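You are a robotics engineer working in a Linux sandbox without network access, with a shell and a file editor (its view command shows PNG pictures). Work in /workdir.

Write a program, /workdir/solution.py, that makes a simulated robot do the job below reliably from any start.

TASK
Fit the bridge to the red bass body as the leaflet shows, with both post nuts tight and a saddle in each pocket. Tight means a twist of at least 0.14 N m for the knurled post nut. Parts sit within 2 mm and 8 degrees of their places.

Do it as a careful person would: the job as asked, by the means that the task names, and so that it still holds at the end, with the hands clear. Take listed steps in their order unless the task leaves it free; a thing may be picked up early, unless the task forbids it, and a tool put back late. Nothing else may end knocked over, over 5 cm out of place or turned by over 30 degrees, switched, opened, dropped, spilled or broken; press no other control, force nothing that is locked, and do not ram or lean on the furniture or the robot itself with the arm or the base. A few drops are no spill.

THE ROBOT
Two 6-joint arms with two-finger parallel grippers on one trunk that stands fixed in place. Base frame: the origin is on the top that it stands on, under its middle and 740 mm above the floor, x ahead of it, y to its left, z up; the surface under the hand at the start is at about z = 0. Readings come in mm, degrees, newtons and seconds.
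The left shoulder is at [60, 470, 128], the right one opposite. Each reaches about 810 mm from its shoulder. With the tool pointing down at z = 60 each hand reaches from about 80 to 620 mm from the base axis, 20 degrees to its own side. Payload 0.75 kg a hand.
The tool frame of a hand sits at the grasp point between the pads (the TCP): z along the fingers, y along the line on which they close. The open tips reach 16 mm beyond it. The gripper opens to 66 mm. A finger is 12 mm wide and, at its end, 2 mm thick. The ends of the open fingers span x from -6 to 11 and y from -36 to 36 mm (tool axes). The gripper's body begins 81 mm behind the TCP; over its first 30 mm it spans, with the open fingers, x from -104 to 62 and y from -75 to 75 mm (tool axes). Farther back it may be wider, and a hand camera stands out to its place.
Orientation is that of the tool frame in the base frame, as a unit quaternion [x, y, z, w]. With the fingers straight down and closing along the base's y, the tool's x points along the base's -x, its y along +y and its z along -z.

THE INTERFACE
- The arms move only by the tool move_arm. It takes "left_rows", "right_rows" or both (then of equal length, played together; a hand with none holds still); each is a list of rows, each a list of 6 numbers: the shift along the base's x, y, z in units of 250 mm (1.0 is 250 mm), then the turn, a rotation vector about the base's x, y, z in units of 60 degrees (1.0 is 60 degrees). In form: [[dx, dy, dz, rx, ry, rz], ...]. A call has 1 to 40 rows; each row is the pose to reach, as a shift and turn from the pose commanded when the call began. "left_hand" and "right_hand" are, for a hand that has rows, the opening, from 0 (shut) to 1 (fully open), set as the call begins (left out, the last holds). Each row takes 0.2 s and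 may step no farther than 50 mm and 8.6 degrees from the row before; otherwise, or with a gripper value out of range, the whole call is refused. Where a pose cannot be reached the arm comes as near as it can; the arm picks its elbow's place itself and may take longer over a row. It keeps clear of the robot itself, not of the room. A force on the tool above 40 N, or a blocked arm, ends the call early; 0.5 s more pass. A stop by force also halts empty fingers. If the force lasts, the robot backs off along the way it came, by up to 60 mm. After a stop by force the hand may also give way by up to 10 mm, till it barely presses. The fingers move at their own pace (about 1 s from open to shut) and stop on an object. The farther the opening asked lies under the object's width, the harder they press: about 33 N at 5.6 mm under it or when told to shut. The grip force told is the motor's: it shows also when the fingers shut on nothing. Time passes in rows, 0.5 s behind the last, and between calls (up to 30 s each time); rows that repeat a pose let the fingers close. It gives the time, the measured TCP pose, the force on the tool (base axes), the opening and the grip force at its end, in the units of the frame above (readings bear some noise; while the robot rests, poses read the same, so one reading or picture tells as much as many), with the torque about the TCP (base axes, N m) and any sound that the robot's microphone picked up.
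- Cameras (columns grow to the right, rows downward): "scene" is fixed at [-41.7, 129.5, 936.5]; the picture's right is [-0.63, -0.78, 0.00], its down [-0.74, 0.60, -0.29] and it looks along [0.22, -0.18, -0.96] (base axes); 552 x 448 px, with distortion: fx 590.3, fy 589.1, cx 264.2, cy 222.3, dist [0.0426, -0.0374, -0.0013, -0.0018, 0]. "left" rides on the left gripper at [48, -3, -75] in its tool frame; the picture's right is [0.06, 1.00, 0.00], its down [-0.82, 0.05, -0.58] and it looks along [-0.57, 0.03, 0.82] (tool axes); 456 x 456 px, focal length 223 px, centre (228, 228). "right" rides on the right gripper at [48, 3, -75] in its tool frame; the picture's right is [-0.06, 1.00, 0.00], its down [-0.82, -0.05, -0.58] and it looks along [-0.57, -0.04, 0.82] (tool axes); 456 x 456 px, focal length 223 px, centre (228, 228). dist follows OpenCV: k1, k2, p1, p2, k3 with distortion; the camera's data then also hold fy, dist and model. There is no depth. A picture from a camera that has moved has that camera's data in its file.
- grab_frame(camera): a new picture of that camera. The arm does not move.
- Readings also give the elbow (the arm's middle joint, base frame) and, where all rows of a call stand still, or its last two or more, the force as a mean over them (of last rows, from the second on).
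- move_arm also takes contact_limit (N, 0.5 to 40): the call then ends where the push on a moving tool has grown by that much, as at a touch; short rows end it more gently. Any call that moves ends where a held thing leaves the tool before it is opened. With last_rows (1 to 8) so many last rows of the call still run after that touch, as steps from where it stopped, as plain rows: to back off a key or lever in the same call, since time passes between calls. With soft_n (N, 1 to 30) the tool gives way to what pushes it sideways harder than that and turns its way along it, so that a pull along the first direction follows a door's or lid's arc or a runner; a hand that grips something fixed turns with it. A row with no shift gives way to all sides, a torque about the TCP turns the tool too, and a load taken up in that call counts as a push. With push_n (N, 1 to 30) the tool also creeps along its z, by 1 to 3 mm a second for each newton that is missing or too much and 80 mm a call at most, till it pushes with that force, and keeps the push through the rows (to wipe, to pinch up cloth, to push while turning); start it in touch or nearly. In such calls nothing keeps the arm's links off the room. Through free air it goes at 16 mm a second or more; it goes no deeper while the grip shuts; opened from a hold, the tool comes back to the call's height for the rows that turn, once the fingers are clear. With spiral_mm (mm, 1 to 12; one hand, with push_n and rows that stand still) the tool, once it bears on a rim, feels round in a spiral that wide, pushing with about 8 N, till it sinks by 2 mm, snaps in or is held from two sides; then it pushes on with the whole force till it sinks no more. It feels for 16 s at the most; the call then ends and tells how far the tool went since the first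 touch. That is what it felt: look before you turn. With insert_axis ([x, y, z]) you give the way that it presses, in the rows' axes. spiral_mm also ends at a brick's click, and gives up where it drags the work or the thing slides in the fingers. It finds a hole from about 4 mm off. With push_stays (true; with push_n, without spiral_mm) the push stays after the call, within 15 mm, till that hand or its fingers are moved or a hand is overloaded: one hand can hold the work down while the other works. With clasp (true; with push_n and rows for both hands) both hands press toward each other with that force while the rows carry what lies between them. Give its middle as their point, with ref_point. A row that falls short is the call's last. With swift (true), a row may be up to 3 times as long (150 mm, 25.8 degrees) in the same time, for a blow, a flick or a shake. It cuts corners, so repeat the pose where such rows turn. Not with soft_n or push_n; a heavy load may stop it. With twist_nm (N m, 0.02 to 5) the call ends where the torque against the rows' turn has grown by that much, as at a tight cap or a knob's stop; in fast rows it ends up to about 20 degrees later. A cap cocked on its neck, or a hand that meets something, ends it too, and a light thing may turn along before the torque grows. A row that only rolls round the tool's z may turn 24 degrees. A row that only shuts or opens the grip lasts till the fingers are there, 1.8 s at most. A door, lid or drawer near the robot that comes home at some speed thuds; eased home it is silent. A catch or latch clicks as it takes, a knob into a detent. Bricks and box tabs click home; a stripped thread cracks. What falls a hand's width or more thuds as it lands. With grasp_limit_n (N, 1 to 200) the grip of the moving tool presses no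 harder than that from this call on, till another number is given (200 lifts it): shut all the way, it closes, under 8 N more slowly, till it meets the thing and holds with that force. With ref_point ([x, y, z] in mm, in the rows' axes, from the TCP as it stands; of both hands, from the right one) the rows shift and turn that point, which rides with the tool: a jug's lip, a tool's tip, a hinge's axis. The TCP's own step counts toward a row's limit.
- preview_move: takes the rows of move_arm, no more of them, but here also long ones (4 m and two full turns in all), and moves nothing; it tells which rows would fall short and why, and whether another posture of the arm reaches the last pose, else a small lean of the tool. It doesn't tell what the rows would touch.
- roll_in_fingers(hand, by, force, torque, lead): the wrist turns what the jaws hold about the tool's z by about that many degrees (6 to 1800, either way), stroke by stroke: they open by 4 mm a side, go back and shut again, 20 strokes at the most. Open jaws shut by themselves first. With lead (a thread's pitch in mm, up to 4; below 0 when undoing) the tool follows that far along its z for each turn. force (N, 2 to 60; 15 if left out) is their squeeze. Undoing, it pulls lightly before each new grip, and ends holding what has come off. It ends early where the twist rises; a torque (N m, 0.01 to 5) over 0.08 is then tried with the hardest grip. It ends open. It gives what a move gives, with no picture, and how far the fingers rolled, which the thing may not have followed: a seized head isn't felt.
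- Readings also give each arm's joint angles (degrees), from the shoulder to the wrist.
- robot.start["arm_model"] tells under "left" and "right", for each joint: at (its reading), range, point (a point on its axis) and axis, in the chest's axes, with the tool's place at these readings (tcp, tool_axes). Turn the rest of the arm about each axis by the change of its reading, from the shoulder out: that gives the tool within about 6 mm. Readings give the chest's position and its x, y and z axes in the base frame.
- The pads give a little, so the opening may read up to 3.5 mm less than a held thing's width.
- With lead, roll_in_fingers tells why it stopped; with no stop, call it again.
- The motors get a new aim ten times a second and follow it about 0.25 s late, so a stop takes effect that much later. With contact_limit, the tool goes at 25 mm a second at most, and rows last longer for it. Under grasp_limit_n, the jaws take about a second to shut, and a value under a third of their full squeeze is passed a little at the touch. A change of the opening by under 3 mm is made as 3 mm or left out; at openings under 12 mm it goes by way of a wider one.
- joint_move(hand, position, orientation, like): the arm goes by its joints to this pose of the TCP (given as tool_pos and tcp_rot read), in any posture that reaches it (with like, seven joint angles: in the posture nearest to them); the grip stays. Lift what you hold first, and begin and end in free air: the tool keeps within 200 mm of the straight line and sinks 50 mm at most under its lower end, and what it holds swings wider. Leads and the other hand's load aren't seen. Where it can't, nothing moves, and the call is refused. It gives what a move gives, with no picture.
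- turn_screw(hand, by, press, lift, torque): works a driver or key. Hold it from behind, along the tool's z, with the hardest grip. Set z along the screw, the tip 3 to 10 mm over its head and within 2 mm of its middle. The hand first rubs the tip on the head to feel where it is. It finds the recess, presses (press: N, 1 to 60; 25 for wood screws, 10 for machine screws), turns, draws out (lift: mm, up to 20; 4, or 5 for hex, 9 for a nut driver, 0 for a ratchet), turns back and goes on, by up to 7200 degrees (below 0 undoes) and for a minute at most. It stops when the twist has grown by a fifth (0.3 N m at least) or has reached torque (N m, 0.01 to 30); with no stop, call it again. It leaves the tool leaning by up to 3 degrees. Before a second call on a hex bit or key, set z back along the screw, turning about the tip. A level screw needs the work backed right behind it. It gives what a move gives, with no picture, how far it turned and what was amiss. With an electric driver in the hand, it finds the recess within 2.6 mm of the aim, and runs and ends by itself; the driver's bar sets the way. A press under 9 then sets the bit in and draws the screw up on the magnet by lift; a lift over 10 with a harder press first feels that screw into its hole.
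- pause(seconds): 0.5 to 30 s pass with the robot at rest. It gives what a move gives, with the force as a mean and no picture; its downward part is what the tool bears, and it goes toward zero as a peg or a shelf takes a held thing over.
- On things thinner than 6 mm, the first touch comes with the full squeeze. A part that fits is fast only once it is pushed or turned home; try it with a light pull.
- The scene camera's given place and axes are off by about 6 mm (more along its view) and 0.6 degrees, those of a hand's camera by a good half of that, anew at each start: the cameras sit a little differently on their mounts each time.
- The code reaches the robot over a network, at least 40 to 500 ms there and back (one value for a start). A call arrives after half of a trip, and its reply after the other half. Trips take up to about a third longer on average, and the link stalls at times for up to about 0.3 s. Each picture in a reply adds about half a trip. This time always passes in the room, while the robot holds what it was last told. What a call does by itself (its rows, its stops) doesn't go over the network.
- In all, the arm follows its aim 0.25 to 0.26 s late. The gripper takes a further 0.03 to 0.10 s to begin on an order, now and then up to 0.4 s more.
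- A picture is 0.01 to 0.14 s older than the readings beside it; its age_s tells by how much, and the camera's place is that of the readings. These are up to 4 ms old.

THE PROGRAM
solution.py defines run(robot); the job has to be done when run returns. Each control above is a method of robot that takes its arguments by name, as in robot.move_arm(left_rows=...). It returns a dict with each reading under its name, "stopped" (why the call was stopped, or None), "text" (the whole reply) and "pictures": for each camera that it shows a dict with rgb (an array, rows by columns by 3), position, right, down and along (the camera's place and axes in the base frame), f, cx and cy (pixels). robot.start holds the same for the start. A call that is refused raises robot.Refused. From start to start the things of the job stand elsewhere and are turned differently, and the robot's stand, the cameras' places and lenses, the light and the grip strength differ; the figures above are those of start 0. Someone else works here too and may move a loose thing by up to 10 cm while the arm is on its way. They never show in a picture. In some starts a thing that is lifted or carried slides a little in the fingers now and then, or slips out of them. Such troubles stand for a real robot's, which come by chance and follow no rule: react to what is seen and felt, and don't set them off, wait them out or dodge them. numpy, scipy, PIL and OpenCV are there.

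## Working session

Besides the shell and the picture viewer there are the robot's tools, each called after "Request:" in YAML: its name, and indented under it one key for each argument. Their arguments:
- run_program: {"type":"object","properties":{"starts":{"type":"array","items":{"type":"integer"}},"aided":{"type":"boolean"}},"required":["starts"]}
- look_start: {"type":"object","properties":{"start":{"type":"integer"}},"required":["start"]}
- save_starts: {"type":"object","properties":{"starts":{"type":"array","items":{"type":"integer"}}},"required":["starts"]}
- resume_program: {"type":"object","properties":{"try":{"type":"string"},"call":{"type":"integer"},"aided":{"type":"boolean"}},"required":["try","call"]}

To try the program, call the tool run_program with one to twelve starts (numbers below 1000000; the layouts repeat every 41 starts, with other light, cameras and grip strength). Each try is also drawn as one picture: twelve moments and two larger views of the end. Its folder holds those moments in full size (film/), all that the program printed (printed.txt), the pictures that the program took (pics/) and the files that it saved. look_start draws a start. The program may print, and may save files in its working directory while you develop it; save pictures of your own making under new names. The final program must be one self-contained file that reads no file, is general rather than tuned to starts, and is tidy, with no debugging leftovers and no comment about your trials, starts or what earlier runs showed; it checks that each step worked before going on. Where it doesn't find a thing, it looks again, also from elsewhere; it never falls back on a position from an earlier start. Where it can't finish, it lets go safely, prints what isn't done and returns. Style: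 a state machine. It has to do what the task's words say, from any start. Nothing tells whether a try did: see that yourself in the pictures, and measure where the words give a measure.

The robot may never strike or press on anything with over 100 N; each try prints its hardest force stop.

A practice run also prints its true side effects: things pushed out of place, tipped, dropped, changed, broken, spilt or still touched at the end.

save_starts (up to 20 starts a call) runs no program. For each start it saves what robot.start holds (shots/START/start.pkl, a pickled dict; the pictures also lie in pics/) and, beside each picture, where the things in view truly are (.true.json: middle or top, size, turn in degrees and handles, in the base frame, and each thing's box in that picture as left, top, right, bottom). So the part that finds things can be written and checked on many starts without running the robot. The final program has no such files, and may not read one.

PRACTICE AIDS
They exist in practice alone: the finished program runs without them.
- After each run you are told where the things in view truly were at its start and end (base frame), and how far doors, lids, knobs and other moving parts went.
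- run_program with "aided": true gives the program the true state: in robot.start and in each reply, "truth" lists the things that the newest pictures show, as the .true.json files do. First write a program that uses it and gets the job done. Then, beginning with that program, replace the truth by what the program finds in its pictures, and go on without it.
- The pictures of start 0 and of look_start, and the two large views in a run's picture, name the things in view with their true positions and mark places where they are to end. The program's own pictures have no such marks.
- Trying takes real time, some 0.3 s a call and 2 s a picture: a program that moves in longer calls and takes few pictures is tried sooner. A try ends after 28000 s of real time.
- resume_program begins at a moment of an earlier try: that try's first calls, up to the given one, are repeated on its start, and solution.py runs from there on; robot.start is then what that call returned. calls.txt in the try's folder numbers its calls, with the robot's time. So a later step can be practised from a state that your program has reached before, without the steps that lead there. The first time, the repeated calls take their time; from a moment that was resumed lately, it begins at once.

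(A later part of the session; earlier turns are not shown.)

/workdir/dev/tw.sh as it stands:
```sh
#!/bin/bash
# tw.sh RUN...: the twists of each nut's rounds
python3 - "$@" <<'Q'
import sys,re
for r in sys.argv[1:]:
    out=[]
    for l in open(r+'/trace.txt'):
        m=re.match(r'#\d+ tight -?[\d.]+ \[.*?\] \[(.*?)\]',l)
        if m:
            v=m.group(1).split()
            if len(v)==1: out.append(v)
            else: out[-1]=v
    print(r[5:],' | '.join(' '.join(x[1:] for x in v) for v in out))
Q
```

```bash
cd /workdir && cp final_058.py solution.py && dev/tw.sh runs/059_*; grep -m3 " tight " runs/059_start4099/trace.txt | cut -c1-260; grep -n "tight" src/*.py | head; grep -n "def nudge" -A22 solution.py; grep -n "def roll" -A32 solution.py; grep -n "def set_fingers" -A22 solution.py
```

```text
059_start10007 .15 .13 .14 .17 .16 .15 .14 | .17 .09 .16 .22
059_start1003 .16 .18 .18 | .17 .19
059_start4099 .17 .21 | .12 .11 .12 .12 .1 .12 .11 .12 .11 .19 .12 .12 .13 .17
059_start9311 .2 | .16 .2
#164 tight 0.012 [0.14 0.2  0.13 0.14 0.1  0.04 0.04 0.08 0.1  0.15 0.2  0.14 0.15 0.13 0.09 0.1 ] [0.17] 0.0 ('TRUE', [432.0, -240.0, 62.0], 67.0, 0)
#192 tight -0.018 [0.07 0.04 0.09 0.17 0.16 0.2  0.19 0.22 0.08 0.15 0.1  0.11 0.08 0.15 0.23] [0.17 0.21] 0.2 ('TRUE', [432.0, -240.0, 62.0], 66.0, 0)
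#295 tight 0.045 [ 0.13  0.14  0.09  0.12  0.07  0.05  0.05 -0.    0.    0.07  0.11  0.08  0.1   0.1   0.06  0.04  0.03  0.    0.01  0.08  0.08  0.11  0.03  0.07] [0.12] 0.1 ('TRUE', [330.0, -241.0, 62.0], -76.0, 0)
src/1_geometry.py:1:"""Fits the bridge to the bass body: the bar onto the posts, both nuts tight, four saddles in.
src/5_cell.py:91:        DBG.note('tight route', round(min(routes)[0], 1), round(allowed, 1))  #dbg
src/6_job.py:235:        """Takes a part out of a tight or unclear place, to set it on the open table."""
src/6_job.py:460:        return self.tighten if stopped else self.screw
src/6_job.py:462:    def tighten(self):
src/6_job.py:475:        DBG.note('tight', round(friction, 3), np.array(twists), np.array(slot.twists), arm.reply[arm.side + '_gripper_force'], DBG.truth(self))  #dbg
src/6_job.py:480:            return self.tighten
789:    def nudge(self):
790-        """Rolls the wrist on by a small step.  Returns the twist that it then exerts, its own friction included."""
791-        self.roll(self.rolled + 3, 1.5)
792-        return -self.chain(self.joints)[0][:3, 2] @ self.reply[self.side + '_wrist_torque']
793-
794-    def set_fingers(self, opening, **options):
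795-        self.play([self.aim] * 5, opening, **options)
796-
797-
798-# ------------------------------------------------------------------ what is known of the table
799-
800-class Thing:
801-    """The body or a loose part.
802-
803-    A `doubtful` part may have toppled; `tried` are the tool's poses in which taking it came to nothing.
804-    """
805-
806-    def __init__(self, kind, X, doubtful=False):
807-        self.kind, self.pose, self.doubtful, self.tried = kind, X, doubtful, []
808-
809-    @property
810-    def middle(self):
811-        return middle_of(self.kind, self.pose)
780:    def rolled(self):
781-        return self.clockwise * self.aim[5]
782-
783:    def roll(self, angle, step=20., **options):
784-        """Turns the last joint to this angle, counted clockwise."""
785-        goal = np.r_[self.aim[:5], self.clockwise * angle]
786-        count = int(np.ceil(abs(angle - self.rolled) / step + 1e-6))
787-        return self.play(list(np.linspace(self.aim, goal, count + 1)[1:]) + [goal] * 2, **options)
788-
789-    def nudge(self):
790-        """Rolls the wrist on by a small step.  Returns the twist that it then exerts, its own friction included."""
791-        self.roll(self.rolled + 3, 1.5)
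792-        return -self.chain(self.joints)[0][:3, 2] @ self.reply[self.side + '_wrist_torque']
793-
794-    def set_fingers(self, opening, **options):
795-        self.play([self.aim] * 5, opening, **options)
796-
797-
798-# ------------------------------------------------------------------ what is known of the table
799-
800-class Thing:
801-    """The body or a loose part.
802-
803-    A `doubtful` part may have toppled; `tried` are the tool's poses in which taking it came to nothing.
804-    """
805-
806-    def __init__(self, kind, X, doubtful=False):
807-        self.kind, self.pose, self.doubtful, self.tried = kind, X, doubtful, []
808-
809-    @property
810-    def middle(self):
811-        return middle_of(self.kind, self.pose)
812-
813-
814-Sighting = namedtuple('Sighting', 'arm joints thing local root')
815-ARM_DOUBT = np.array([2, 1, 1, 5, 2, 4] + [2, 2, 2] + [0.15, 0.15, 0.4, 0.25, 0.25, 0.25])
794:    def set_fingers(self, opening, **options):
795-        self.play([self.aim] * 5, opening, **options)
796-
797-
798-# ------------------------------------------------------------------ what is known of the table
799-
800-class Thing:
801-    """The body or a loose part.
802-
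803-    A `doubtful` part may have toppled; `tried` are the tool's poses in which taking it came to nothing.
804-    """
805-
806-    def __init__(self, kind, X, doubtful=False):
807-        self.kind, self.pose, self.doubtful, self.tried = kind, X, doubtful, []
808-
809-    @property
810-    def middle(self):
811-        return middle_of(self.kind, self.pose)
812-
813-
814-Sighting = namedtuple('Sighting', 'arm joints thing local root')
815-ARM_DOUBT = np.array([2, 1, 1, 5, 2, 4] + [2, 2, 2] + [0.15, 0.15, 0.4, 0.25, 0.25, 0.25])
816-SIGHTING_DOUBT = np.array([0.3, 0.3, 0.3, 0.12, 0.12, 0.12])
```

```bash
cd /workdir && ls; ls dev; ls runs | sed 's/_start.*//' | uniq -c | tr '\n' ' '; grep -l "roll_in_fingers" runs/*/solution.py | sed 's/runs.//;s/_start.*//' | uniq | tr '\n' ' '; cat NOTES* notes* 2>/dev/null | head -100
```

```text
__pycache__
build.sh
dev
final_058.py
pics
runs
shots
solution.py
src
start0
tmp
a10.py
a2.py
a3.py
a4.py
a5.py
a6.py
a7.py
a8.py
a9.py
base0.py
bodytest.py
common.py
dither2.py
e1.py
e2.py
e3.py
e4.py
e5.py
ed.py
ends.py
ev.sh
fault.py
g1.py
g2.py
g3.py
kin.py
landstat.py
mont.py
moved.py
off.py
outline.py
pic.py
plot.py
probe.py
run.py
sadset.py
sum.sh
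tw.sh
vis0.py
x1.py
x10.py
x11.py
x2.py
x3.py
x4.py
x5.py
x6.py
x7.py
x8.py
x9.py
      1 004       1 005       1 006       4 007       1 008       1 009       4 010       3 011       2 012       1 013       3 014       1 015       1 016       2 017       1 018       1 019       1 020       1 021       1 022       1 023       4 024       6 025       2 026       2 027       2 028       6 029       1 030       2 031       1 032       1 033       2 034       4 035       1 036       1 037       1 038       1 039       6 040       1 041       1 042       1 043       4 044      12 045       1 046       1 047      12 048       1 049       1 050       1 051       1 052       1 053       1 054      12 055      12 056      12 057      12 058       4 059 013 022 023 030 031 034 046 
```

```bash
cd /workdir && grep " tight " runs/059_start4099/trace.txt | cut -c1-330; sed -n 620,782p solution.py
```

```text
#164 tight 0.012 [0.14 0.2  0.13 0.14 0.1  0.04 0.04 0.08 0.1  0.15 0.2  0.14 0.15 0.13 0.09 0.1 ] [0.17] 0.0 ('TRUE', [432.0, -240.0, 62.0], 67.0, 0)
#192 tight -0.018 [0.07 0.04 0.09 0.17 0.16 0.2  0.19 0.22 0.08 0.15 0.1  0.11 0.08 0.15 0.23] [0.17 0.21] 0.2 ('TRUE', [432.0, -240.0, 62.0], 66.0, 0)
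#295 tight 0.045 [ 0.13  0.14  0.09  0.12  0.07  0.05  0.05 -0.    0.    0.07  0.11  0.08  0.1   0.1   0.06  0.04  0.03  0.    0.01  0.08  0.08  0.11  0.03  0.07] [0.12] 0.1 ('TRUE', [330.0, -241.0, 62.0], -76.0, 0)
#332 tight 0.04 [ 0.03  0.01  0.01  0.05  0.07  0.11  0.13  0.05  0.03  0.05  0.03 -0.04 -0.02  0.03  0.05  0.07  0.11  0.15  0.05  0.05  0.02  0.   -0.02  0.01] [0.12 0.11] 0.1 ('TRUE', [330.0, -241.0, 62.0], -78.0, 0)
#370 tight 0.06 [ 0.13  0.07  0.09  0.07 -0.01  0.    0.03  0.01  0.07  0.06  0.13  0.09  0.07  0.06  0.    0.02  0.    0.03  0.07  0.05  0.13  0.12  0.09  0.05] [0.12 0.11 0.12] 0.0 ('TRUE', [330.0, -240.0, 62.0], -79.0, 0)
#403 tight 0.032 [0.1  0.1  0.06 0.01 0.07 0.08 0.08 0.12 0.14 0.1  0.11 0.04 0.07 0.04 0.04 0.08 0.07 0.12 0.11 0.08] [0.12 0.11 0.12 0.12] 0.0 ('TRUE', [330.0, -241.0, 62.0], -80.0, 0)
#440 tight 0.052 [ 0.07  0.12  0.11  0.07  0.08  0.05  0.03  0.03 -0.02  0.02  0.01  0.07  0.06  0.1   0.06  0.02  0.03  0.02 -0.03 -0.    0.02  0.02  0.09  0.09] [0.12 0.11 0.12 0.12 0.1 ] 0.2 ('TRUE', [330.0, -241.0, 62.0], -81.0, 0)
#477 tight 0.035 [ 0.05  0.03  0.02  0.    0.02  0.09  0.12  0.11  0.07  0.07  0.02  0.05  0.01 -0.03 -0.02  0.06  0.07  0.21  0.09  0.03  0.03  0.04  0.06 -0.03] [0.12 0.11 0.12 0.12 0.1  0.12] 0.0 ('TRUE', [330.0, -240.0, 62.0], -82.0, 0)
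#514 tight 0.043 [ 0.03  0.09  0.11  0.1   0.07  0.05  0.03 -0.02  0.01  0.03  0.05  0.07  0.1   0.06  0.07  0.05  0.11  0.    0.04  0.01  0.04  0.14  0.08  0.12] [0.12 0.11 0.12 0.12 0.1  0.12 0.11] 0.0 ('TRUE', [330.0, -240.0, 62.0], -83.0, 0)
#551 tight 0.046 [0.12 0.09 0.14 0.04 0.04 0.01 0.09 0.09 0.09 0.13 0.08 0.1  0.06 0.04 0.   0.   0.03 0.04 0.1  0.13 0.08 0.04 0.03 0.04] [0.12 0.11 0.12 0.12 0.1  0.12 0.11 0.12] 0.1 ('TRUE', [330.0, -240.0, 62.0], -84.0, 0)
#588 tight 0.035 [ 0.04  0.06  0.09  0.13  0.1   0.04  0.11  0.05 -0.01 -0.01  0.01  0.03  0.09  0.11  0.1   0.1   0.09  0.03  0.02 -0.   -0.02  0.01  0.06  0.05] [0.12 0.11 0.12 0.12 0.1  0.12 0.11 0.12 0.11] 0.1 ('TRUE', [330.0, -240.0, 62.0], -85.0, 0)
#625 tight 0.043 [ 0.08  0.05  0.04 -0.01 -0.01 -0.01  0.04  0.14  0.07  0.15  0.04  0.06  0.01 -0.03 -0.01 -0.02  0.03  0.14  0.21  0.18  0.17  0.02  0.1  -0.01] [0.12 0.11 0.12 0.12 0.1  0.12 0.11 0.12 0.11 0.19] 0.0 ('TRUE', [330.0, -240.0, 62.0], -86.0, 0)
#662 tight 0.04 [ 0.03  0.05  0.13  0.15  0.06  0.08  0.06  0.03 -0.02  0.02  0.04  0.05  0.13  0.08  0.08  0.08  0.09  0.04  0.04  0.02  0.07  0.07  0.05  0.11] [0.12 0.11 0.12 0.12 0.1  0.12 0.11 0.12 0.11 0.19 0.12] 0.0 ('TRUE', [330.0, -240.0, 62.0], -87.0, 0)
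#699 tight 0.04 [ 0.13  0.1   0.09  0.07  0.1   0.05  0.06  0.03  0.11  0.14  0.11  0.1   0.07  0.08  0.05  0.02  0.01  0.01  0.04  0.09  0.18  0.07  0.06 -0.  ] [0.12 0.11 0.12 0.12 0.1  0.12 0.11 0.12 0.11 0.19 0.12 0.12] 0.2 ('TRUE', [330.0, -240.0, 62.0], -88.0, 0)
#736 tight 0.024 [-0.01 -0.03  0.05  0.07  0.09  0.12  0.09  0.08  0.03  0.06 -0.02  0.    0.03  0.12  0.11  0.08  0.18  0.06 -0.05  0.01 -0.05  0.01  0.05  0.07] [0.12 0.11 0.12 0.12 0.1  0.12 0.11 0.12 0.11 0.19 0.12 0.12 0.13] 0.0 ('TRUE', [330.0, -240.0, 62.0], -88.0, 0)
#773 tight 0.033 [ 0.11  0.03  0.04  0.04  0.01 -0.01  0.01  0.06  0.07  0.07  0.06  0.09  0.13 -0.01  0.01  0.04  0.08  0.16  0.16  0.19  0.15  0.06  0.07  0.1 ] [0.12 0.11 0.12 0.12 0.1  0.12 0.11 0.12 0.11 0.19 0.12 0.12 0.13 0.17] 0.0 ('TRUE', [330.0, -240.0, 62.0], -89.0, 0)
        """The twist at a point for one degree about each axis, as columns."""
        return np.vstack([np.radians(np.cross(axes, point - pivots)).T, axes.T])

    def converge(self, T, q):
        for _ in range(40):
            reached, axes, pivots = self.chain(q)
            miss = between(T, reached)
            if np.abs(miss).max() < 1e-3:
                break
            J = self.twists(axes, pivots, reached[:3, 3])
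            step = np.linalg.solve(J.T @ J + 1e-4 * np.eye(6), J.T @ miss)
            q = q + step * min(1, 15 / np.abs(step[:5]).max())
        return q, np.abs(miss).max() < 0.01

    def true_pose(self, q):
        return shift(*self.errors[6:9]) @ self.chain(q + self.errors[:6])[0]

    @property
    def tool(self):
        return self.true_pose(self.joints)

    @property
    def mount(self):
        return moved(FINGERTIPS, self.errors[9:]) @ inverse(FINGERTIPS) @ self.first_mount

    def stretch(self, T):
        """How far short of a straight arm the tool's pose T is."""
        return self.span - norm(placed(T, self.wrist) - self.errors[6:9] - self.shoulder)

    def scatter(self, T):
        """How much less exactly than elsewhere the tool finds the height of T, with the arm nearly straight."""
        return np.interp(self.stretch(T), [10, 30], [4, 0])

    def in_reach(self, T):
        """T, leant about the fingertips as far as it takes to reach it."""
        axis = np.cross(T[:3, 3] - self.shoulder, [0, 0, 1])
        for lean in np.arange(0, 12, 0.25):
            leant = moved(T @ FINGERTIPS, np.r_[0, 0, 0, lean * axis / norm(axis)]) @ inverse(FINGERTIPS)
            if self.stretch(leant) > 9:
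                break
        return leant

    def solve(self, T, near=None):
        """The joint angles that truly put the tool at T, or None."""
        if not 4 < self.stretch(T) < 400:
            return None
        seed = (self.home if near is None else near).copy()
        if near is None:
            was, now = (p[:2] - self.shoulder[:2] for p in (self.pivots[4], placed(T, self.wrist)))
            seed[0] += self.axes[0, 2] * np.degrees(np.arctan2(was[0] * now[1] - was[1] * now[0], was @ now))
        q, reached = self.converge(shift(*-self.errors[6:9]) @ T, seed + self.errors[:6])
        q = q - self.errors[:6]
        if near is None:
            q = wrapped(q)
        within = (q > self.limits[:, 0] + 2).all() and (q < self.limits[:, 1] - 2).all()
        return q if reached and within and abs(q[3]) < 75 and q[4] > 15 else None

    def can_work_at(self, T):
        """Whether the tool reaches T with some roll to spare, and can back away from there."""
        q = self.solve(T)
        return q is not None and abs(q[5]) < 160 and self.solve(self.in_reach(backed(T, HOVER)), q) is not None

    def sag(self, q):
        """How far the joints give under the arm's weight."""
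        T, axes, pivots = self.chain(q)
        elbow, wrist, tool = (np.cross(axes, p - pivots)[:, 2] / -1000 for p in (pivots[2], pivots[4], T[:3, 3]))
        return np.array([0, 2.5 * elbow[1] - 0.8 * wrist[1] + 2.1 * tool[1], 3 * wrist[2] - 1.5 * tool[2],
                         3.5 * tool[3], 3.5 * tool[4], 0])

    def command(self, q):
        """The pose to command so that the arm rests at the angles q."""
        return self.chain(q - self.sag(q) + self.trim)[0]

    # talking to the robot

    def take(self, reply):
        self.reply = reply
        axes = Rotation.from_quat(reply[self.side + '_tcp_rot']).as_matrix()
        seed = np.delete(reply[self.side + '_joint angles'], 2)
        self.joints = self.converge(pose(reply[self.side + '_tool_pos'], axes), seed)[0]
        self.opening = reply[self.side + '_width']
        return reply

    def look(self):
        picture = self.robot.grab_frame(camera=self.side)['pictures'][self.side]
        return View(picture, self)

    def play(self, aims, opening=None, **options):
        """Moves through these aims.  Returns why the robot stopped early, or None."""
        if opening is not None:
            options[self.side + '_hand'] = opening / FULL_OPENING
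        for first in range(0, len(aims), 40):
            batch = aims[first:first + 40]
            rows = [(between(self.command(q), self.commanded) / ROW_UNITS).tolist() for q in batch]
            reply = self.take(self.robot.move_arm(**{self.side + '_rows': rows}, **options))
            stopped = reply['stopped'] or ('a row falls short' if 'out of reach' in reply['text'] else None)
            self.aim = self.joints if stopped else batch[-1]
            self.commanded = self.command(self.aim)
            if stopped:
                return stopped
        return None

    def follow(self, aims, **options):
        stopped = self.play(aims, **options)
        if stopped:
            raise Setback(f'the {self.side} arm: {stopped}')

    # motions

    def sweep(self, start, goal, pace=1.):
        """Aims on the straight way in joint space."""
        fine = start + np.linspace(0, 1, 9)[:, None] * (goal - start)
        poses = [self.chain(q)[0] for q in fine]
        steps = np.array([between(A, B) for A, B in zip(poses[1:], poses)])
        count = int(np.ceil(8 * max(norm(steps[:, :3]).max() / 30, norm(steps[:, 3:]).max() / 7, 1e-3) / pace))
        return list(start + np.linspace(0, 1, count + 1)[1:, None] * (goal - start))

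    def line(self, T, step=6.):
        """Aims on the straight way of the tool to T."""
        start, q, aims = self.true_pose(self.aim), self.aim, []
        way = between(T, start)
        count = int(np.ceil(max(norm(way[:3]) / step, norm(way[3:]) / 4, 1e-3)))
        for share in np.linspace(0, 1, count + 1)[1:]:
            q = self.solve(moved(start, share * way), q)
            if q is None:
                raise Setback('a pose is out of reach')
            aims.append(q)
        return aims

    def settle(self, aims, rows=26, lead=True, trust=1., **options):
        """Follows the aims and ends with a fading shake, so that friction leaves no joint behind."""
        swing = norm((self.chain(aims[-1] + SHAKE)[0] - self.chain(aims[-1] - SHAKE)[0])[:3, 3])
        size = np.r_[np.full(len(aims), 1.2 if lead else 0), np.linspace(min(1.8, 48 / swing), 0, rows)]
        aims = list(aims) + [aims[-1]] * rows
        self.follow([q + SHAKE * s * (-1) ** i for i, (q, s) in enumerate(zip(aims, size))], **options)
        learnt = trust * (not self.blocked) * (self.joints - self.aim)
        self.aim, self.trim = self.aim + learnt, self.trim - learnt

    @property
    def blocked(self):
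        return self.reply[self.side + '_wrist_force'][2] > 8

    def glide(self, T, **options):
        self.settle(self.line(T), **options)

    def miss(self, T):
        """The twist from the tool to T, in the tool's axes."""
        return between(inverse(self.tool) @ T, np.eye(4))

    def land(self, T, tolerance, tries=8):
        """Glides to T until the readings put the tool there.  The tolerance grows with each try."""
        for attempt in range(tries):
            misses = [between(inverse(tool) @ T, np.eye(4)) for tool in (self.tool, self.true_pose(self.aim))]
            if (np.abs(misses) < (0.88 + 0.12 * attempt) * np.array(tolerance)).all():
                break
            self.glide(T, trust=0.4)
            if self.blocked:
                break

    @property
    def rolled(self):
        return self.clockwise * self.aim[5]
```

```bash
cd /workdir && grep -l "roll_in_fingers" dev/*.py; for r in 013 022 023 030 031 034 046; do for d in runs/${r}_*; do echo "=== $d $(wc -c < $d/printed.txt) $(ls $d | tr '\n' ' ')"; done; done; for f in $(grep -l "roll_in_fingers" dev/*.py); do echo "--- $f"; wc -l $f; done; ls -la --time-style=full-iso dev/*.py | awk '{print $7,$9}' | sort | tr '\n' ';' | sed 's/\.[0-9]* dev\// /g'
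```

```text
dev/x10.py
dev/x3.py
dev/x7.py
dev/x8.py
=== runs/013_start0 3212 calls.txt ck dbg film.png log.pkl printed.txt solution.py 
=== runs/022_start23 2201 calls.txt dbg film.png log.pkl printed.txt solution.py 
=== runs/023_start23 8257 calls.txt dbg film.png log.pkl printed.txt solution.py 
=== runs/030_start28 1113 calls.txt dbg film.png log.pkl printed.txt solution.py 
=== runs/031_start21 5 calls.txt ck dbg film film.png log.pkl pics printed.txt solution.py terrain.png trace.txt 
=== runs/031_start34 5 calls.txt ck dbg film film.png log.pkl pics printed.txt solution.py terrain.png trace.txt 
=== runs/034_start21 5 calls.txt ck dbg film film.png log.pkl pics printed.txt solution.py terrain.png trace.txt 
=== runs/034_start34 5 calls.txt ck dbg film film.png log.pkl pics printed.txt solution.py terrain.png trace.txt 
=== runs/046_start24 5 calls.txt dbg film film.png log.pkl pics printed.txt solution.py trace.txt 
--- dev/x10.py
46 dev/x10.py
--- dev/x3.py
33 dev/x3.py
--- dev/x7.py
22 dev/x7.py
--- dev/x8.py
40 dev/x8.py
00:07:57 pic.py;00:30:01 x7.py;01:36:02 x8.py;01:59:52 x9.py;05:05:47 landstat.py;05:23:49 dither2.py;06:37:07 bodytest.py;06:37:58 outline.py;07:25:56 x10.py;07:51:52 x11.py;08:52:11 probe.py;09:18:40 fault.py;09:44:28 run.py;10:44:47 moved.py;12:16:28 ends.py;19:12:52 base0.py;19:12:52 e1.py;19:13:49 mont.py;19:14:32 kin.py;19:14:32 e2.py;19:17:24 a2.py;19:18:40 g1.py;19:20:23 a3.py;19:26:06 e3.py;19:26:06 a4.py;19:28:38 a5.py;19:30:12 a6.py;19:32:02 plot.py;19:32:02 a7.py;19:32:29 e4.py;19:34:40 a8.py;19:35:25 vis0.py;19:35:25 g2.py;19:35:49 g3.py;19:36:46 e5.py;19:36:46 a9.py;19:39:54 a10.py;20:21:28 x1.py;20:41:20 common.py;20:50:02 x4.py;20:57:37 x2.py;21:19:41 off.py;21:34:59 x3.py;22:21:57 ed.py;23:03:15 sadset.py;23:13:18 x5.py;23:20:45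 x6.py;
```

```bash
cd /workdir && for f in dev/x3.py dev/x7.py dev/x8.py dev/x9.py dev/x10.py dev/x11.py; do echo "--- $f"; cat $f | cut -c1-220; done
```

```text
--- dev/x3.py
def fetch(job, kind):
    job.part = min([p for p in job.parts if p.kind == kind], key=lambda p: norm(p.pose[:2, 3] - [200, -100]))
    while True:
        job.approach(); job.grasp()
        if job.plan.direct: return
        job.set_down()
def nuts(r): return [t['yaw'] for t in r.get('truth', []) if t['centre'][2] > 25 and t['name'][:3] in ('knu',)]
def run(robot):
    robot = DBG.begin(robot)
    try:
        job = DBG.resume('017_start23', 166, robot); arm = job.right
        def steps(name, ds, size=1):
            o = []
            for d in ds:
                arm.roll(arm.aim[5] + d, size); o.append('%.1f/%.2f/%.2f/%d' % (arm.joints[5], (arm.aim - arm.joints)[5], arm.reply['right_wrist_torque'][2], nuts(arm.reply)[0]))
            print(name, 'w', arm.opening, between(arm.tool, job.body.pose @ job.slot.pose @ shift(z=TIP) @ DOWN)[:3], ' '.join(o))
        job.slot = job.slots[2]; fetch(job, 'nut'); job.fit_nut()
        for k in range(10):
            arm.roll(-STROKE); gap = job.centre_on_post(); arm.set_fingers(0)
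            stopped = arm.roll(STROKE, 20 if gap > 1.2 else 10, twist_nm=0.1); print('E stroke', arm.joints[5], nuts(arm.reply))
            arm.set_fingers(26)
            if stopped: break
        arm.roll(0); job.centre_on_post(2); arm.set_fingers(0)
        steps('E back', [-1] * 4 + [-3] * 8)
        steps('E forth', [3] * 7 + [2] * 14)
        arm.set_fingers(26); arm.roll(0); job.centre_on_post(2.5, 1.2); arm.set_fingers(0)
        steps('E deep', [2] * 14)
        arm.set_fingers(26); arm.roll(0); job.centre_on_post(1.5, 2); arm.set_fingers(0)
        steps('E fast', [25], 12)
        arm.set_fingers(26); arm.roll(0); job.centre_on_post(1)
        r = arm.take(robot.roll_in_fingers(hand='right', by=90, lead=1., torque=0.18)); print('E', nuts(r), between(arm.tool, job.body.pose @ job.slot.pose @ shift(z=TIP) @ DOWN)[:3])
    finally:
        DBG.end()
--- dev/x7.py
def run(robot):
    import traceback
    robot = DBG.begin(robot); job = DBG.resume('029_start28', 493, robot); arm = job.fitter; DBG.quiet = True
    def yaw():
        arm.look(); T = [t for t in robot.log[-1][2]['truth'] if 'nut' in t['name']]
        return min(T, key=lambda t: norm(np.array(t['centre']) - arm.tool[:3, 3]))['yaw']
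    try:
        job.slot = job.slots[2]
        job.get_round_nut(-150, 2.2, 2.2); print('yaw', yaw())
        for step in (1.5, 4, 10, 20):
            for thr in (0.14, 0.17, 0.2, 0.24, 0.3):
                if arm.rolled > 90:
                    arm.set_fingers(NUT_OPENING); job.get_round_nut(-150, 2.2, 2.2)
                arm.set_fingers(0); a = arm.rolled
                st = arm.roll(arm.rolled + 60, step, twist_nm=thr)
                print('step', step, 'thr', thr, bool(st), round(arm.rolled - a), 'yaw', yaw())
                if not st: break
        arm.set_fingers(NUT_OPENING); job.get_round_nut(0, 2.2, 2.2)
        r = arm.take(robot.roll_in_fingers(hand=arm.side, by=200, force=60, torque=0.3, lead=1.0))
        print([l for l in r['text'].split('\n') if not l.startswith(('left_', 'right_', 'chest'))], yaw())
    except Exception: traceback.print_exc()
    DBG.end()
--- dev/x8.py
class Exp(Job):
    def tighten(job):
        arm, robot = job.fitter, job.robot
        def yaw():
            T = [t for t in robot.grab_frame(camera=arm.side)['truth'] if 'nut' in t['name']]
            return min(T, key=lambda t: norm(np.array(t['centre']) - arm.tool[:3, 3]))['yaw']
        def twist(): return -arm.chain(arm.joints)[0][:3, 2] @ arm.reply[arm.side + '_wrist_torque']
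        def series(name, step, n, every=1):
            out = []
            for i in range(n):
                arm.roll(arm.rolled + step, 1.5); t = twist()
                out.append((arm.clockwise * arm.joints[5], t, arm.opening, yaw() if i % every == 0 else np.nan))
            print('X', name, ' '.join('%.1f/%.2f/%.1f/%.0f' % o for o in out))
        job.get_round_nut(-100, 2.2, 2.2); print('X yaw', yaw())
        series('free', 3, 10, 99)
        arm.set_fingers(0); print('X grip', arm.reply[arm.side + '_gripper_force'], yaw())
        series('on', 3, 16, 2)
        series('back', -3, 30, 2)
        series('on', 2, 50, 2)
        for step in (4, 10, 20):
            job.open_fingers(); job.get_round_nut(-160, 2.2, 2.2); arm.set_fingers(0)
            st = arm.roll(160, step); print('X sweep', step, st, yaw(), twist())
        job.open_fingers(); job.get_round_nut(0, 2.2, 2.2)
        series('free', -3, 8, 99)
        arm.set_fingers(0)
        series('back', -3, 24, 2)
        series('on', 3, 30, 3)
        job.open_fingers(); job.get_round_nut(0, 2.2, 2.2)
        for tq in (0.17, 0.3):
            r = arm.take(robot.roll_in_fingers(hand=arm.side, by=200, force=60, torque=tq, lead=1.0))
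            print('X roll', tq, [l for l in r['text'].split('\n') if not l.startswith(('left_', 'right_', 'chest', 'clock'))], yaw())
        return None
def run(robot):
    import traceback, contextlib
    robot = DBG.begin(robot); out = open('trace.txt', 'w', 1)
    with contextlib.redirect_stdout(out):
        try: Exp(robot).run()
        except Exception: traceback.print_exc(file=out)
        DBG.end()
    print('done')
--- dev/x9.py
def run(robot):
    import traceback
    robot = DBG.begin(robot); job = DBG.resume(*RESUME, robot); arm = job.fitter; DBG.quiet = True
    def true():
        T = [t for t in robot.grab_frame(camera=arm.side)['truth'] if 'nut' in t['name']]
        t = min(T, key=lambda t: norm(np.array(t['centre']) - arm.tool[:3, 3])); return t['centre'], t['tilt']
    def go(h, fix, name):
        arm.settle(arm.line(shift(*fix) @ job.over(seat, h), 0.8), trust=0)
        off = (arm.tool @ job.held - seat @ job.held)[:3, 3]
        print(name, h, fix, 'off', off, np.array(arm.reply[arm.side + '_wrist_force']), true()); return off
    def pull():
        arm.roll(STROKE, 10); turned = arm.tool; print('turned', true())
        arm.glide(shift(z=6) @ turned, rows=16, trust=0); print('pulled', between(arm.tool, turned)[:3], true())
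        return job.height_over(turned) < 3
    try:
        seat = job.line_up(); print(true())
        for heights in PLAN:
            fix = np.zeros(2)
            for i in range(5):
                off = go(4, fix, 'press')
                if norm(off[:2]) < 0.9 and off[2] < 4.8: break
                fix = fix - 0.7 * off[:2]
            for h in heights: off = go(h, fix, 'deeper')
            if pull(): break
            arm.roll(-STROKE); seat = job.start_over(seat)
    except Exception: traceback.print_exc()
    DBG.end()
RESUME = ('031_start21', 68); PLAN = [(2.5, 1, -1, -3, -6), (2.5,), ()]
--- dev/x10.py
class Exp(Job):
    def go(job):
        arm, robot = job.fitter, job.robot
        def yaw():
            T = [t for t in robot.grab_frame(camera=arm.side)['truth'] if 'nut' in t['name']]
            return min(T, key=lambda t: norm(np.array(t['centre']) - arm.tool[:3, 3]))['yaw']
        def twist(): return -arm.chain(arm.joints)[0][:3, 2] @ arm.reply[arm.side + '_wrist_torque']
        def force(): return arm.tool[:3, :3].T @ arm.reply[arm.side + '_wrist_force']
        def trial(name, angle=-50, along=2.2, height=2.2, n=16, pre=None, step=None):
            try:
                job.get_round_nut(angle, along, height); y0 = yaw()
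                fr = np.mean([arm.nudge() for _ in range(6)]); f0 = force(); T0 = arm.tool
                arm.set_fingers(0)
                if pre: pre()
                f1 = force(); tw = np.array([(step or arm.nudge)() - fr for _ in range(n)])
                print('X', name, 'yaw', y0, yaw(), 'fr %.3f mean %.3f peak %.3f' % (fr, tw.mean(), np.convolve(tw, np.ones(3) / 3, 'valid').max()), (100 * tw).round().astype(int), 'F', f0.round(), f1.round(), force().rou
            except Setback as e: print('X', name, e)
            job.open_fingers()
        job.get_round_nut(-STROKE, 2.2, 2.6); print('X yaw', yaw()); arm.set_fingers(0); arm.roll(-STROKE + 120, 10); job.open_fingers()
        job.get_round_nut(-70, 2.2, 2.2); fr = np.mean([arm.nudge() for _ in range(8)]); arm.set_fingers(0)
        print('X curve', fr, ' '.join('%.2f/%d' % (arm.nudge() - fr, yaw()) for _ in range(34))); job.open_fingers()
        trial('base'); trial('roll40', 40); trial('low', height=0.9); trial('high', height=4); trial('along4', along=4); trial('along.5', along=0.5)
        def shaken():
            arm.settle([np.r_[arm.aim[:5], arm.aim[5] + arm.clockwise * 1]], rows=6, trust=0); return arm.nudge()
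        trial('shake', step=shaken, n=12)
        trial('presettle', pre=lambda: arm.settle([arm.aim], rows=16, trust=0))
        for name, tw in (('tiltx', turn(x=5)), ('pushy', shift(y=6)), ('pushy-', shift(y=-6)), ('down', shift(z=6))):
            trial(name, pre=lambda: arm.follow(arm.line(arm.true_pose(arm.aim) @ FINGERTIPS @ tw @ inverse(FINGERTIPS), 2) + [arm.solve(arm.true_pose(arm.aim) @ FINGERTIPS @ tw @ inverse(FINGERTIPS), arm.aim)] * 2))
        def fast():
            arm.roll(arm.rolled + 23, 23.5); return twist()
        trial('fast', step=fast, n=3)
        def hold():
            t = arm.nudge(); arm.take(robot.pause(seconds=8)); return twist()
        trial('hold', step=hold, n=12)
        job.get_round_nut(0, 2.2, 2.2)
        r = arm.take(robot.roll_in_fingers(hand=arm.side, by=120, force=60, torque=0.2, lead=0.2))
        print('X rif', [l for l in r['text'].split('\n') if not l.startswith(('left_', 'right_', 'chest', 'clock'))], yaw())
def run(robot):
    import traceback, contextlib
    robot = DBG.begin(robot); out = open('trace.txt', 'w', 1)
    with contextlib.redirect_stdout(out):
        try: job = DBG.resume('045_start24', CALL, robot); Exp.go(job)
        except Exception: traceback.print_exc(file=out)
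        DBG.end()
    print('done')
CALL = 138
--- dev/x11.py
class Exp(Job):
    def go(job):
        arm, robot = job.fitter, job.robot
        def yaw():
            T = [t for t in robot.grab_frame(camera=arm.side)['truth'] if 'nut' in t['name']]
            return min(T, key=lambda t: norm(np.array(t['centre']) - arm.tool[:3, 3]))['yaw']
        def twist(): return -arm.chain(arm.joints)[0][:3, 2] @ arm.reply[arm.side + '_wrist_torque']
        def force(): return arm.tool[:3, :3].T @ arm.reply[arm.side + '_wrist_force']
        def trial(name, angle=-50, along=2.2, height=2.2, n=16, pre=None, step=None):
            try:
                job.get_round_nut(angle, along, height); y0 = yaw()
                fr = np.mean([arm.nudge() for _ in range(6)]); f0 = force(); T0 = arm.tool
                arm.set_fingers(0)
                if pre: pre()
                f1 = force(); tw = np.array([(step or arm.nudge)() - fr for _ in range(n)])
                print('X', name, 'yaw', y0, yaw(), 'fr %.3f mean %.3f peak %.3f' % (fr, tw.mean(), np.convolve(tw, np.ones(3) / 3, 'valid').max()), (100 * tw).round().astype(int), 'F', f0.round(), f1.round(), force().rou
            except Setback as e: print('X', name, e)
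            job.open_fingers()
        job.get_round_nut(-STROKE, 2.2, 2.6); print('X yaw', yaw()); arm.set_fingers(0); arm.roll(-STROKE + 120, 10); job.open_fingers()
        job.get_round_nut(-70, 2.2, 2.2); fr = np.mean([arm.nudge() for _ in range(8)]); arm.set_fingers(0)
        print('X curve', fr, ' '.join('%.2f/%d' % (arm.nudge() - fr, yaw()) for _ in range(26))); job.open_fingers()
        for rep in range(5):
            for along in (0.3, 1.2, 2.2): trial('along%.1f' % along, angle=-110 + 47 * rep, along=along, height=1.6, n=20)
def run(robot):
    import traceback, contextlib
    robot = DBG.begin(robot); out = open('trace.txt', 'w', 1)
    with contextlib.redirect_stdout(out):
        try: job = DBG.resume('045_start24', CALL, robot); Exp.go(job)
        except Exception: traceback.print_exc(file=out)
        DBG.end()
    print('done')
CALL = 138
```

```bash
cd /workdir && for d in runs/013_start0 runs/022_start23 runs/030_start28; do echo "=== $d"; cut -c1-330 $d/printed.txt; done; echo; cut -c1-260 runs/023_start23/printed.txt | head -50; echo; tail -30 runs/046_start24/trace.txt | cut -c1-300
```

```text
=== runs/013_start0
[[-175.  175.]
 [-104.   70.]
 [   2.  178.]
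 [-175.  175.]
 [-105.  126.]
 [-175.  175.]]
#87 plan nut left 8.1 False [250.41 156.84  18.9    0.     0.     0.  ]
#90 measure nut 56 0.85 [251.   157.72  -0.97  -0.02  -0.02  -0.  ]
#90 plan nut left 8.1 False [251.5  157.72  18.9    0.     0.     0.  ]
#92 measure nut 58 0.88 [250.81 157.6   -0.38  -0.06  -0.06   0.  ]
#93   land [-2.4   0.04 -1.57  0.24  0.29 -0.36]
#94   land [ 0.19  0.1  -1.48  0.01 -0.17 -0.01]
#95   land [-0.85  0.23 -1.39  0.01  0.3  -0.24]
#96   land [-0.52 -0.36  0.91 -0.1   0.06 -0.12]
#97 measure nut 54 0.82 [251.06 157.8   -0.17  -0.03   0.04   0.  ]
#97 grasp off [-0.77  0.57  0.69 -0.1  -0.06 -0.12]
#100 in hand 42 0.89 change [ 0.47 -0.11  0.29 -0.18  0.13 -0.  ] at [ 0.18 -0.08 19.89] width 16.6
#100 spot 1.0 [220.  60.   0.   0.   0.   0.]
#102 in hand 38 0.81 change [-0.02 -0.01 -0.04 -0.09 -0.25  0.  ] at [ 0.17 -0.09 19.85] width 16.6
#106 plan nut right 0.0 True [220.5  60.   18.9   0.    0.    0. ]
#109 measure nut 56 0.85 [218.84  58.64  -1.18  -0.04  -0.05  -0.  ]
#109 plan nut right 0.1 True [219.34  58.64  18.9    0.     0.     0.  ]
#111 measure nut 49 0.74 [218.54  58.38  -0.15  -0.02   0.     0.  ]
#112   land [ 0.38  1.66  2.28  0.55 -0.09  0.1 ]
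#113   land [ 0.64 -0.24  0.92 -0.15 -0.01  0.08]
#114 measure nut 45 0.68 [218.82  58.56  -0.33   0.     0.03   0.  ]
#114 grasp off [ 0.35  0.42  1.09 -0.15  0.01  0.08]
#117 in hand 37 0.77 change [-0.07 -0.22  0.43 -0.08  0.01  0.  ] at [ 0.78 -0.17 20.42] width 16.6
[[-1.   -0.   -0.    0.78]
 [ 0.    1.   -0.   -0.17]
 [ 0.   -0.   -1.   20.42]
 [ 0.    0.    0.    1.  ]]
#119 in hand 40 0.85 change [-0.05 -0.09  0.17  0.    0.35 -0.  ] at [ 0.74 -0.26 20.59] width 16.6
#119 site 149 0.88 [-0.24 -0.33 -0.25 -0.47  0.03  0.01]
#119 part from place [ 0.94 -0.41 23.58  0.2   0.44  0.01]
#120   land [-0.38  0.48  2.92  0.49 -0.12 -0.23]
#121   land [ 0.13  0.19  2.55  0.37 -0.23  0.  ]
#122   land [-0.46  0.28  1.16  0.14 -0.13  0.12]
#123 in hand 40 0.85 change [-0.    0.04  0.01 -0.25 -0.14  0.  ] at [ 0.74 -0.22 20.6 ] width 16.6
#123 site 140 0.88 [-0.23 -0.1   0.   -0.38  0.01  0.03]
#123 part from place [-0.4   0.21 11.88  0.3  -0.25  0.1 ]
landing [ 0.94  0.22  1.68  0.3  -0.12 -0.09] [3.6, 2.8, 2.7]
#125 in hand 32 0.7 change [ 1.13  0.03  0.12 -0.02  1.4  -0.01] at [ 1.86 -0.18 20.72] width 16.6
#125 site 128 0.85 [-1.45  0.33  0.17 -0.22 -0.04  0.34]
#125 part from place [ 1.12 -0.17  5.34  0.15  1.32 -0.4 ]
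   #126 roll_in_fingers {'hand': 'right', 'by': 360, 'lead': 1.0, 'force': 15, 'torque': 0.06} stopped: the twist at the wrist rose to the torque asked for | fingers rolled: 105.0 strokes: 4 stopped: the twist at the wrist rose to the torque asked for
[ 0.08  0.29  0.73  0.76 -0.81 57.06] [ -2.35   1.05  -0.33   0.38  -0.04 -57.31] 66.0
#127 site 109 0.7 [-1.78  0.25  0.27 -0.09  0.2   0.38]
   #128 roll_in_fingers {'hand': 'right', 'by': 720, 'lead': 1.0, 'force': 15, 'torque': 0.06} stopped: None | fingers rolled: 433.0 strokes: 8
[ 0.05  0.2   0.16 -0.57 -0.08 38.63] [ -1.6   -0.41  -2.73   0.04  -1.19 -95.69] 28.2
#129 site 168 0.78 [-1.49  0.97  0.02  0.19  0.3   0.26]
calls 129 real s 195 cpu 14
=== runs/022_start23
back w 15.5 [-2.56  2.73  4.94] 173.2/-176.10/-0.03/43 172.0/-175.92/-0.05/43 171.3/-176.18/-0.07/44 169.9/-175.79/-0.04/44 166.8/-175.66/0.01/46 163.7/-175.62/0.00/49 160.9/-175.79/0.00/52 158.0/-175.91/-0.02/55 154.9/-175.81/-0.04/58 151.7/-175.57/-0.01/61 148.8/-175.67/0.00/63 145.6/-175.49/-0.06/67 142.5/-175.34/-0.01/70 139
forth w 15.0 [2.51 2.7  4.54] 135.1/-174.01/0.06/77 138.7/-174.57/0.04/75 141.8/-174.67/0.04/72 144.5/-174.34/0.11/69 147.5/-174.37/0.02/67 150.8/-174.62/0.06/63 154.0/-174.88/0.09/60 156.5/-174.38/0.08/58 158.5/-174.37/0.08/56 161.0/-174.91/0.08/54 162.9/-174.74/0.05/52 165.4/-175.25/-0.01/49 166.6/-174.50/0.08/48 169.1/-174.93
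#290 site 82 0.92 [-1.31 -0.91  0.65  0.02 -0.01 -0.  ]
#290 centre [-0.17 -6.04  0.12 -5.81 -1.35  0.07] nut 51 [ 0.16 -0.26  0.91] ([231.0, -91.0, 62.0], 62.0, 0, [281.0, -90.0, 52.0])
#293 site 74 0.88 [-0.09 -0.27  0.42 -0.06  0.06  0.01]
#293 centre [-8.12 -7.36 -0.24 -6.31 -2.12  0.12] nut 46 [ 0.09 -0.26  0.97] ([231.0, -91.0, 62.0], 31.0, 0, [281.0, -90.0, 52.0])
calls 293 real s 115 cpu 2
Traceback (most recent call last):
  File "solution.py", line 1283, in run
    arm.set_fingers(26); arm.roll(0); job.centre_on_post(2.5); arm.glide(shift(z=-2.5) @ arm.tool, trust=0); arm.set_fingers(0)
                                      ~~~~~~~~~~~~~~~~~~^^^^^
  File "solution.py", line 1180, in centre_on_post
    arm.glide(T, rows=20, trust=0.5)
    ~~~~~~~~~^^^^^^^^^^^^^^^^^^^^^^^
  File "solution.py", line 604, in glide
    self.settle(self.line(T), **options)
                ~~~~~~~~~^^^
  File "solution.py", line 587, in line
    raise Setback('a pose is out of reach')
<run_path>.Setback: a pose is out of reach
=== runs/030_start28
yaw -34.0
   #503 move_arm {'twist_nm': 0.14} stopped: stopped in row 18 (left hand): the torque grew by the amount asked; the commanded pose is now the measured one | 
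step 1.5 thr 0.14 True 24 yaw -34.0
   #506 move_arm {'twist_nm': 0.17} stopped: stopped in row 39 (left hand): the held thing left the tool; the commanded pose is now the measured one | 
step 1.5 thr 0.17 True 54 yaw -34.0
   #509 move_arm {'twist_nm': 0.2} stopped: None | 
   #510 move_arm {'twist_nm': 0.2} stopped: None | 
step 1.5 thr 0.2 False 60 yaw -34.0
   #513 move_arm {'twist_nm': 0.14} stopped: None | 
step 4 thr 0.14 False 60 yaw -69.0
   #516 move_arm {'twist_nm': 0.14} stopped: None | 
step 10 thr 0.14 False 60 yaw -34.0
Traceback (most recent call last):
  File "solution.py", line 1838, in run
    arm.set_fingers(NUT_OPENING); job.get_round_nut(-150, 2.2, 2.2)
                                  ~~~~~~~~~~~~~~~~~^^^^^^^^^^^^^^^^
  File "solution.py", line 1649, in get_round_nut
    raise Setback('the fingers do not get round the nut')
<run_path>.Setback: the fingers do not get round the nut
calls 529 real s 174 cpu 9

#166 plan nut right 0.1 True [173.01  36.37  18.9    0.     0.     0.  ]
#168 measure nut 63 0.95 [172.04  35.76   0.71   0.03   0.03  -0.  ]
#168 plan nut right 0.1 True [172.54  35.76  18.9    0.     0.     0.  ]
#170 measure nut 60 0.91 [172.01  35.8    1.06   0.09   0.02   0.  ]
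#171   land [-2.75  2.28  3.69  0.36 -0.32  0.23]
#172   land [-0.79  0.73  1.86  0.34 -0.08  0.02]
#173   land [-0.77  0.93  0.37  0.11 -0.09  0.02]
#174 measure nut 60 0.91 [172.08  35.9    1.09   0.04  -0.01   0.  ]
#174 grasp off [-0.84 -0.84  0.34  0.11  0.09  0.02]
#177 in hand 46 0.98 change [-0.06 -0.12 -0.07 -0.21 -0.39 -0.  ] at [-0.37 -0.16 19.17] width 16.5
#180 in hand 42 0.88 change [-0.03  0.12  0.13  0.18  0.47  0.  ] at [-0.4  -0.04 19.3 ] width 16.5
#180 site 119 0.94 [ 0.44  0.1   0.65 -0.32  0.06  0.1 ]
#180 part from place [   0.27   -0.32   21.84    0.34    0.33 -128.35] truth ([234.0, -89.0, 84.0], -141.0, 0, [283.0, -89.0, 52.0])
#182   land [-0.63 -0.95 -2.61 -0.58  0.16  0.26]
#183   land [-0.22 -2.26  0.17 -0.27  0.07  0.15]
#184   land [ 1.19  2.62  1.25  0.46 -0.35 -0.26]
#185 in hand 40 0.83 change [-0.06 -0.04  0.06  0.05 -0.12 -0.  ] at [-0.46 -0.08 19.36] width 16.5
#185 site 104 0.93 [ 0.25  0.1   0.49 -0.29  0.15 -0.02]
#185 part from place [   0.9     2.65   12.28    0.37   -0.22 -128.26] truth ([234.0, -86.0, 75.0], -141.0, 1, [283.0, -89.0, 52.0])
#186 pressed [-0.58 -0.66  5.28 -0.03  0.    0.16]
#187 in hand 36 0.75 change [-0.33 -0.   -0.12 -0.17  0.7   0.  ] at [-0.8  -0.08 19.24] width 16.5
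#187 site 101 0.98 [-0.26  0.13  0.48 -0.3   0.19  0.09]
#187 part from place [  -0.57   -0.99    5.38    0.48   -0.35 -128.19] truth ([233.0, -90.0, 68.0], -141.0, 0, [283.0, -89.0, 52.0])
#188 turned [-0.2  -0.68  4.57  0.    0.29 24.76]
#189 in hand 43 0.9 change [-0.12 -0.05  0.25  0.06  0.06 -0.  ] at [-0.92 -0.13 19.49] width 16.5
#189 site 83 0.95 [ 0.47 -0.11  0.45 -0.06 -0.02  0.05]
#189 part from place [  -0.28   -0.92    4.62    0.24    0.41 -103.64] truth ([233.0, -90.0, 67.0], -118.0, 0, [283.0, -89.0, 52.0])
#192 site 105 0.91 [-0.35  0.14  0.68 -0.24  0.16 -0.04]
#192 centre [-1.46  0.91  5.42  0.   -0.11 -0.  ] nut 59 0.89 [ 0.09 -0.39  5.56] (-118.0,)
#194 site 93 0.89 [-0.06 -0.29  0.68 -0.32  0.1  -0.01]
#194 centre [ 1.41 -0.53  0.41  0.1   0.23  0.  ] nut 52 0.79 [ 0.03 -0.32  5.52] (-118.0,)
#196 site 95 0.9 [-0.19  0.24  0.73 -0.26  0.13 -0.06]
#196 centre [-0.1   0.48  1.73  0.11  0.1   0.  ] nut 53 0.8 [ 0.16 -0.33  5.44] (-118.0,)
   #198 move_arm {'twist_nm': 0.1} stopped: None | right joints allow a turn about the tool's z of: [0.0, -340.0]
E stroke 167.36450088193376 [-89.0]
#201 site 95 0.87 [-0.13 -0.17  0.29 -0.29  0.13  0.07]
#201 centre [-1.33  0.2   1.37  0.04 -0.06 -0.  ] nut 47 0.71 [ 0.06 -0.23  4.69] (-90.0,)
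#203 site 98 0.92 [ 0.29  0.07  0.5  -0.28  0.13 -0.07]
#203 centre [-0.45  0.3   0.92 -0.13 -0.25  0.  ] nut 58 0.88 [ 0.09 -0.31  4.62] (-90.0,)
   #205 move_arm {'twist_nm': 0.1} stopped: None | right joints allow a turn about the tool's z of: [0.0, -340.0]
E stroke 167.73323447749374 [-61.0]
#208 site 93 0.87 [-0.28 -0.07  0.55 -0.23  0.2   0.02]
#208 centre [-1.05  0.42 -0.1  -0.1  -0.15  0.  ] nut 50 0.76 [ 0.06 -0.33  3.67] (-61.0,)
#210 site 92 0.9 [ 0.26  0.21  0.47 -0.28  0.16  0.06]
#210 centre [ 0.38 -0.72 -1.66 -0.03  0.15 -0.  ] nut 57 0.86 [ 0.07 -0.29  3.84] (-61.0,)
#212 site 96 0.9 [-0.04 -0.04  0.5  -0.2   0.15 -0.01]
#212 centre [-0.16 -0.37  1.3  -0.07 -0.2   0.  ] nut 48 0.73 [ 0.08 -0.31  3.73] (-61.0,)
   #214 move_arm {'twist_nm': 0.1} stopped: None | right joints allow a turn about the tool's z of: [0.0, -340.0]
E stroke 167.5541913880329 [-34.0]
#217 site 93 0.88 [ 0.23 -0.16  0.59 -0.33  0.1   0.01]

#576   land [ 0.37 -0.04 -0.07 -0.27 -0.04 -0.01] [0.7 0.4 0.9]
#576 centre [ 0.37 -0.04 -0.07 -0.27 -0.04 -0.01] ('TRUE', [432.0, -239.0, 62.0], -102.0, 0)
X down yaw -102.0 -102.0 fr 0.049 mean 0.061 peak 0.116 [ 1  1  3  5 12  5  5  4  3  3  5  6 11 14 10  9] F [-1. -1.  0.] [-0.  0. -9.] [-0. -1. -4.] walk [ 0.8 -2.   2.2] 16.9
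#606 site 83 0.97 [-0.3  -0.04 -0.12 -0.03  0.09 -0.14]
#607   land [ 0.35  0.46 -1.37 -0.1  -0.07 -0.13] [6.3 3.7 0.6]
#608   land [-0.26 -0.48 -0.98  0.05 -0.24 -0.04] [ 3.3  1.9 -0.3]
#608 centre [-0.26 -0.48 -0.98  0.05 -0.24 -0.04] ('TRUE', [432.0, -239.0, 62.0], -102.0, 0)
X fast yaw -102.0 -102.0 fr 0.004 mean 0.070 peak 0.070 [ 6 16 -1] F [-1. -1. -0.] [-1. -0.  1.] [12. -8.  0.] walk [ 2.6  4.  -0.3] 15.3
#624 site 81 0.96 [ 0.34 -0.04  0.14 -0.03  0.02  0.09]
#625   land [ 0.02 -0.27 -0.28 -0.12 -0.16 -0.05] [ 1.4  1.9 -1. ]
#625 centre [ 0.02 -0.27 -0.28 -0.12 -0.16 -0.05] ('TRUE', [432.0, -239.0, 62.0], -102.0, 0)
   #635 pause {'seconds': 8} stopped: None | 
   #637 pause {'seconds': 8} stopped: None | 
   #639 pause {'seconds': 8} stopped: None | 
   #641 pause {'seconds': 8} stopped: None | 
   #643 pause {'seconds': 8} stopped: None | 
   #645 pause {'seconds': 8} stopped: None | 
   #647 pause {'seconds': 8} stopped: None | 
   #649 pause {'seconds': 8} stopped: None | 
   #651 pause {'seconds': 8} stopped: None | 
   #653 pause {'seconds': 8} stopped: None | 
   #655 pause {'seconds': 8} stopped: None | 
   #657 pause {'seconds': 8} stopped: None | 
X hold yaw -102.0 -103.0 fr 0.013 mean 0.049 peak 0.078 [4 5 6 6 9 8 2 4 0 1 6 9] F [-1. -1.  0.] [ 0. -0.  0.] [ 3. -1.  0.] walk [ 0.3 -1.  -0.5] 16.6
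#662 site 127 0.93 [-0.16  0.22 -0.72  0.16  0.14  0.23]
#663   land [-0.43  0.09  0.05 -0.24 -0.46 -0.04] [-1.3 -0.9 -0.8]
#663 centre [-0.43  0.09  0.05 -0.24 -0.46 -0.04] ('TRUE', [432.0, -239.0, 62.0], -103.0, 0)
   #664 roll_in_fingers {'hand': 'right', 'by': 120, 'force': 60, 'torque': 0.2, 'lead': 0.2} stopped: None | 
X rif ['fingers rolled: 120.0', 'strokes: 2'] -103.0
calls 665 real s 1078 cpu 6
```

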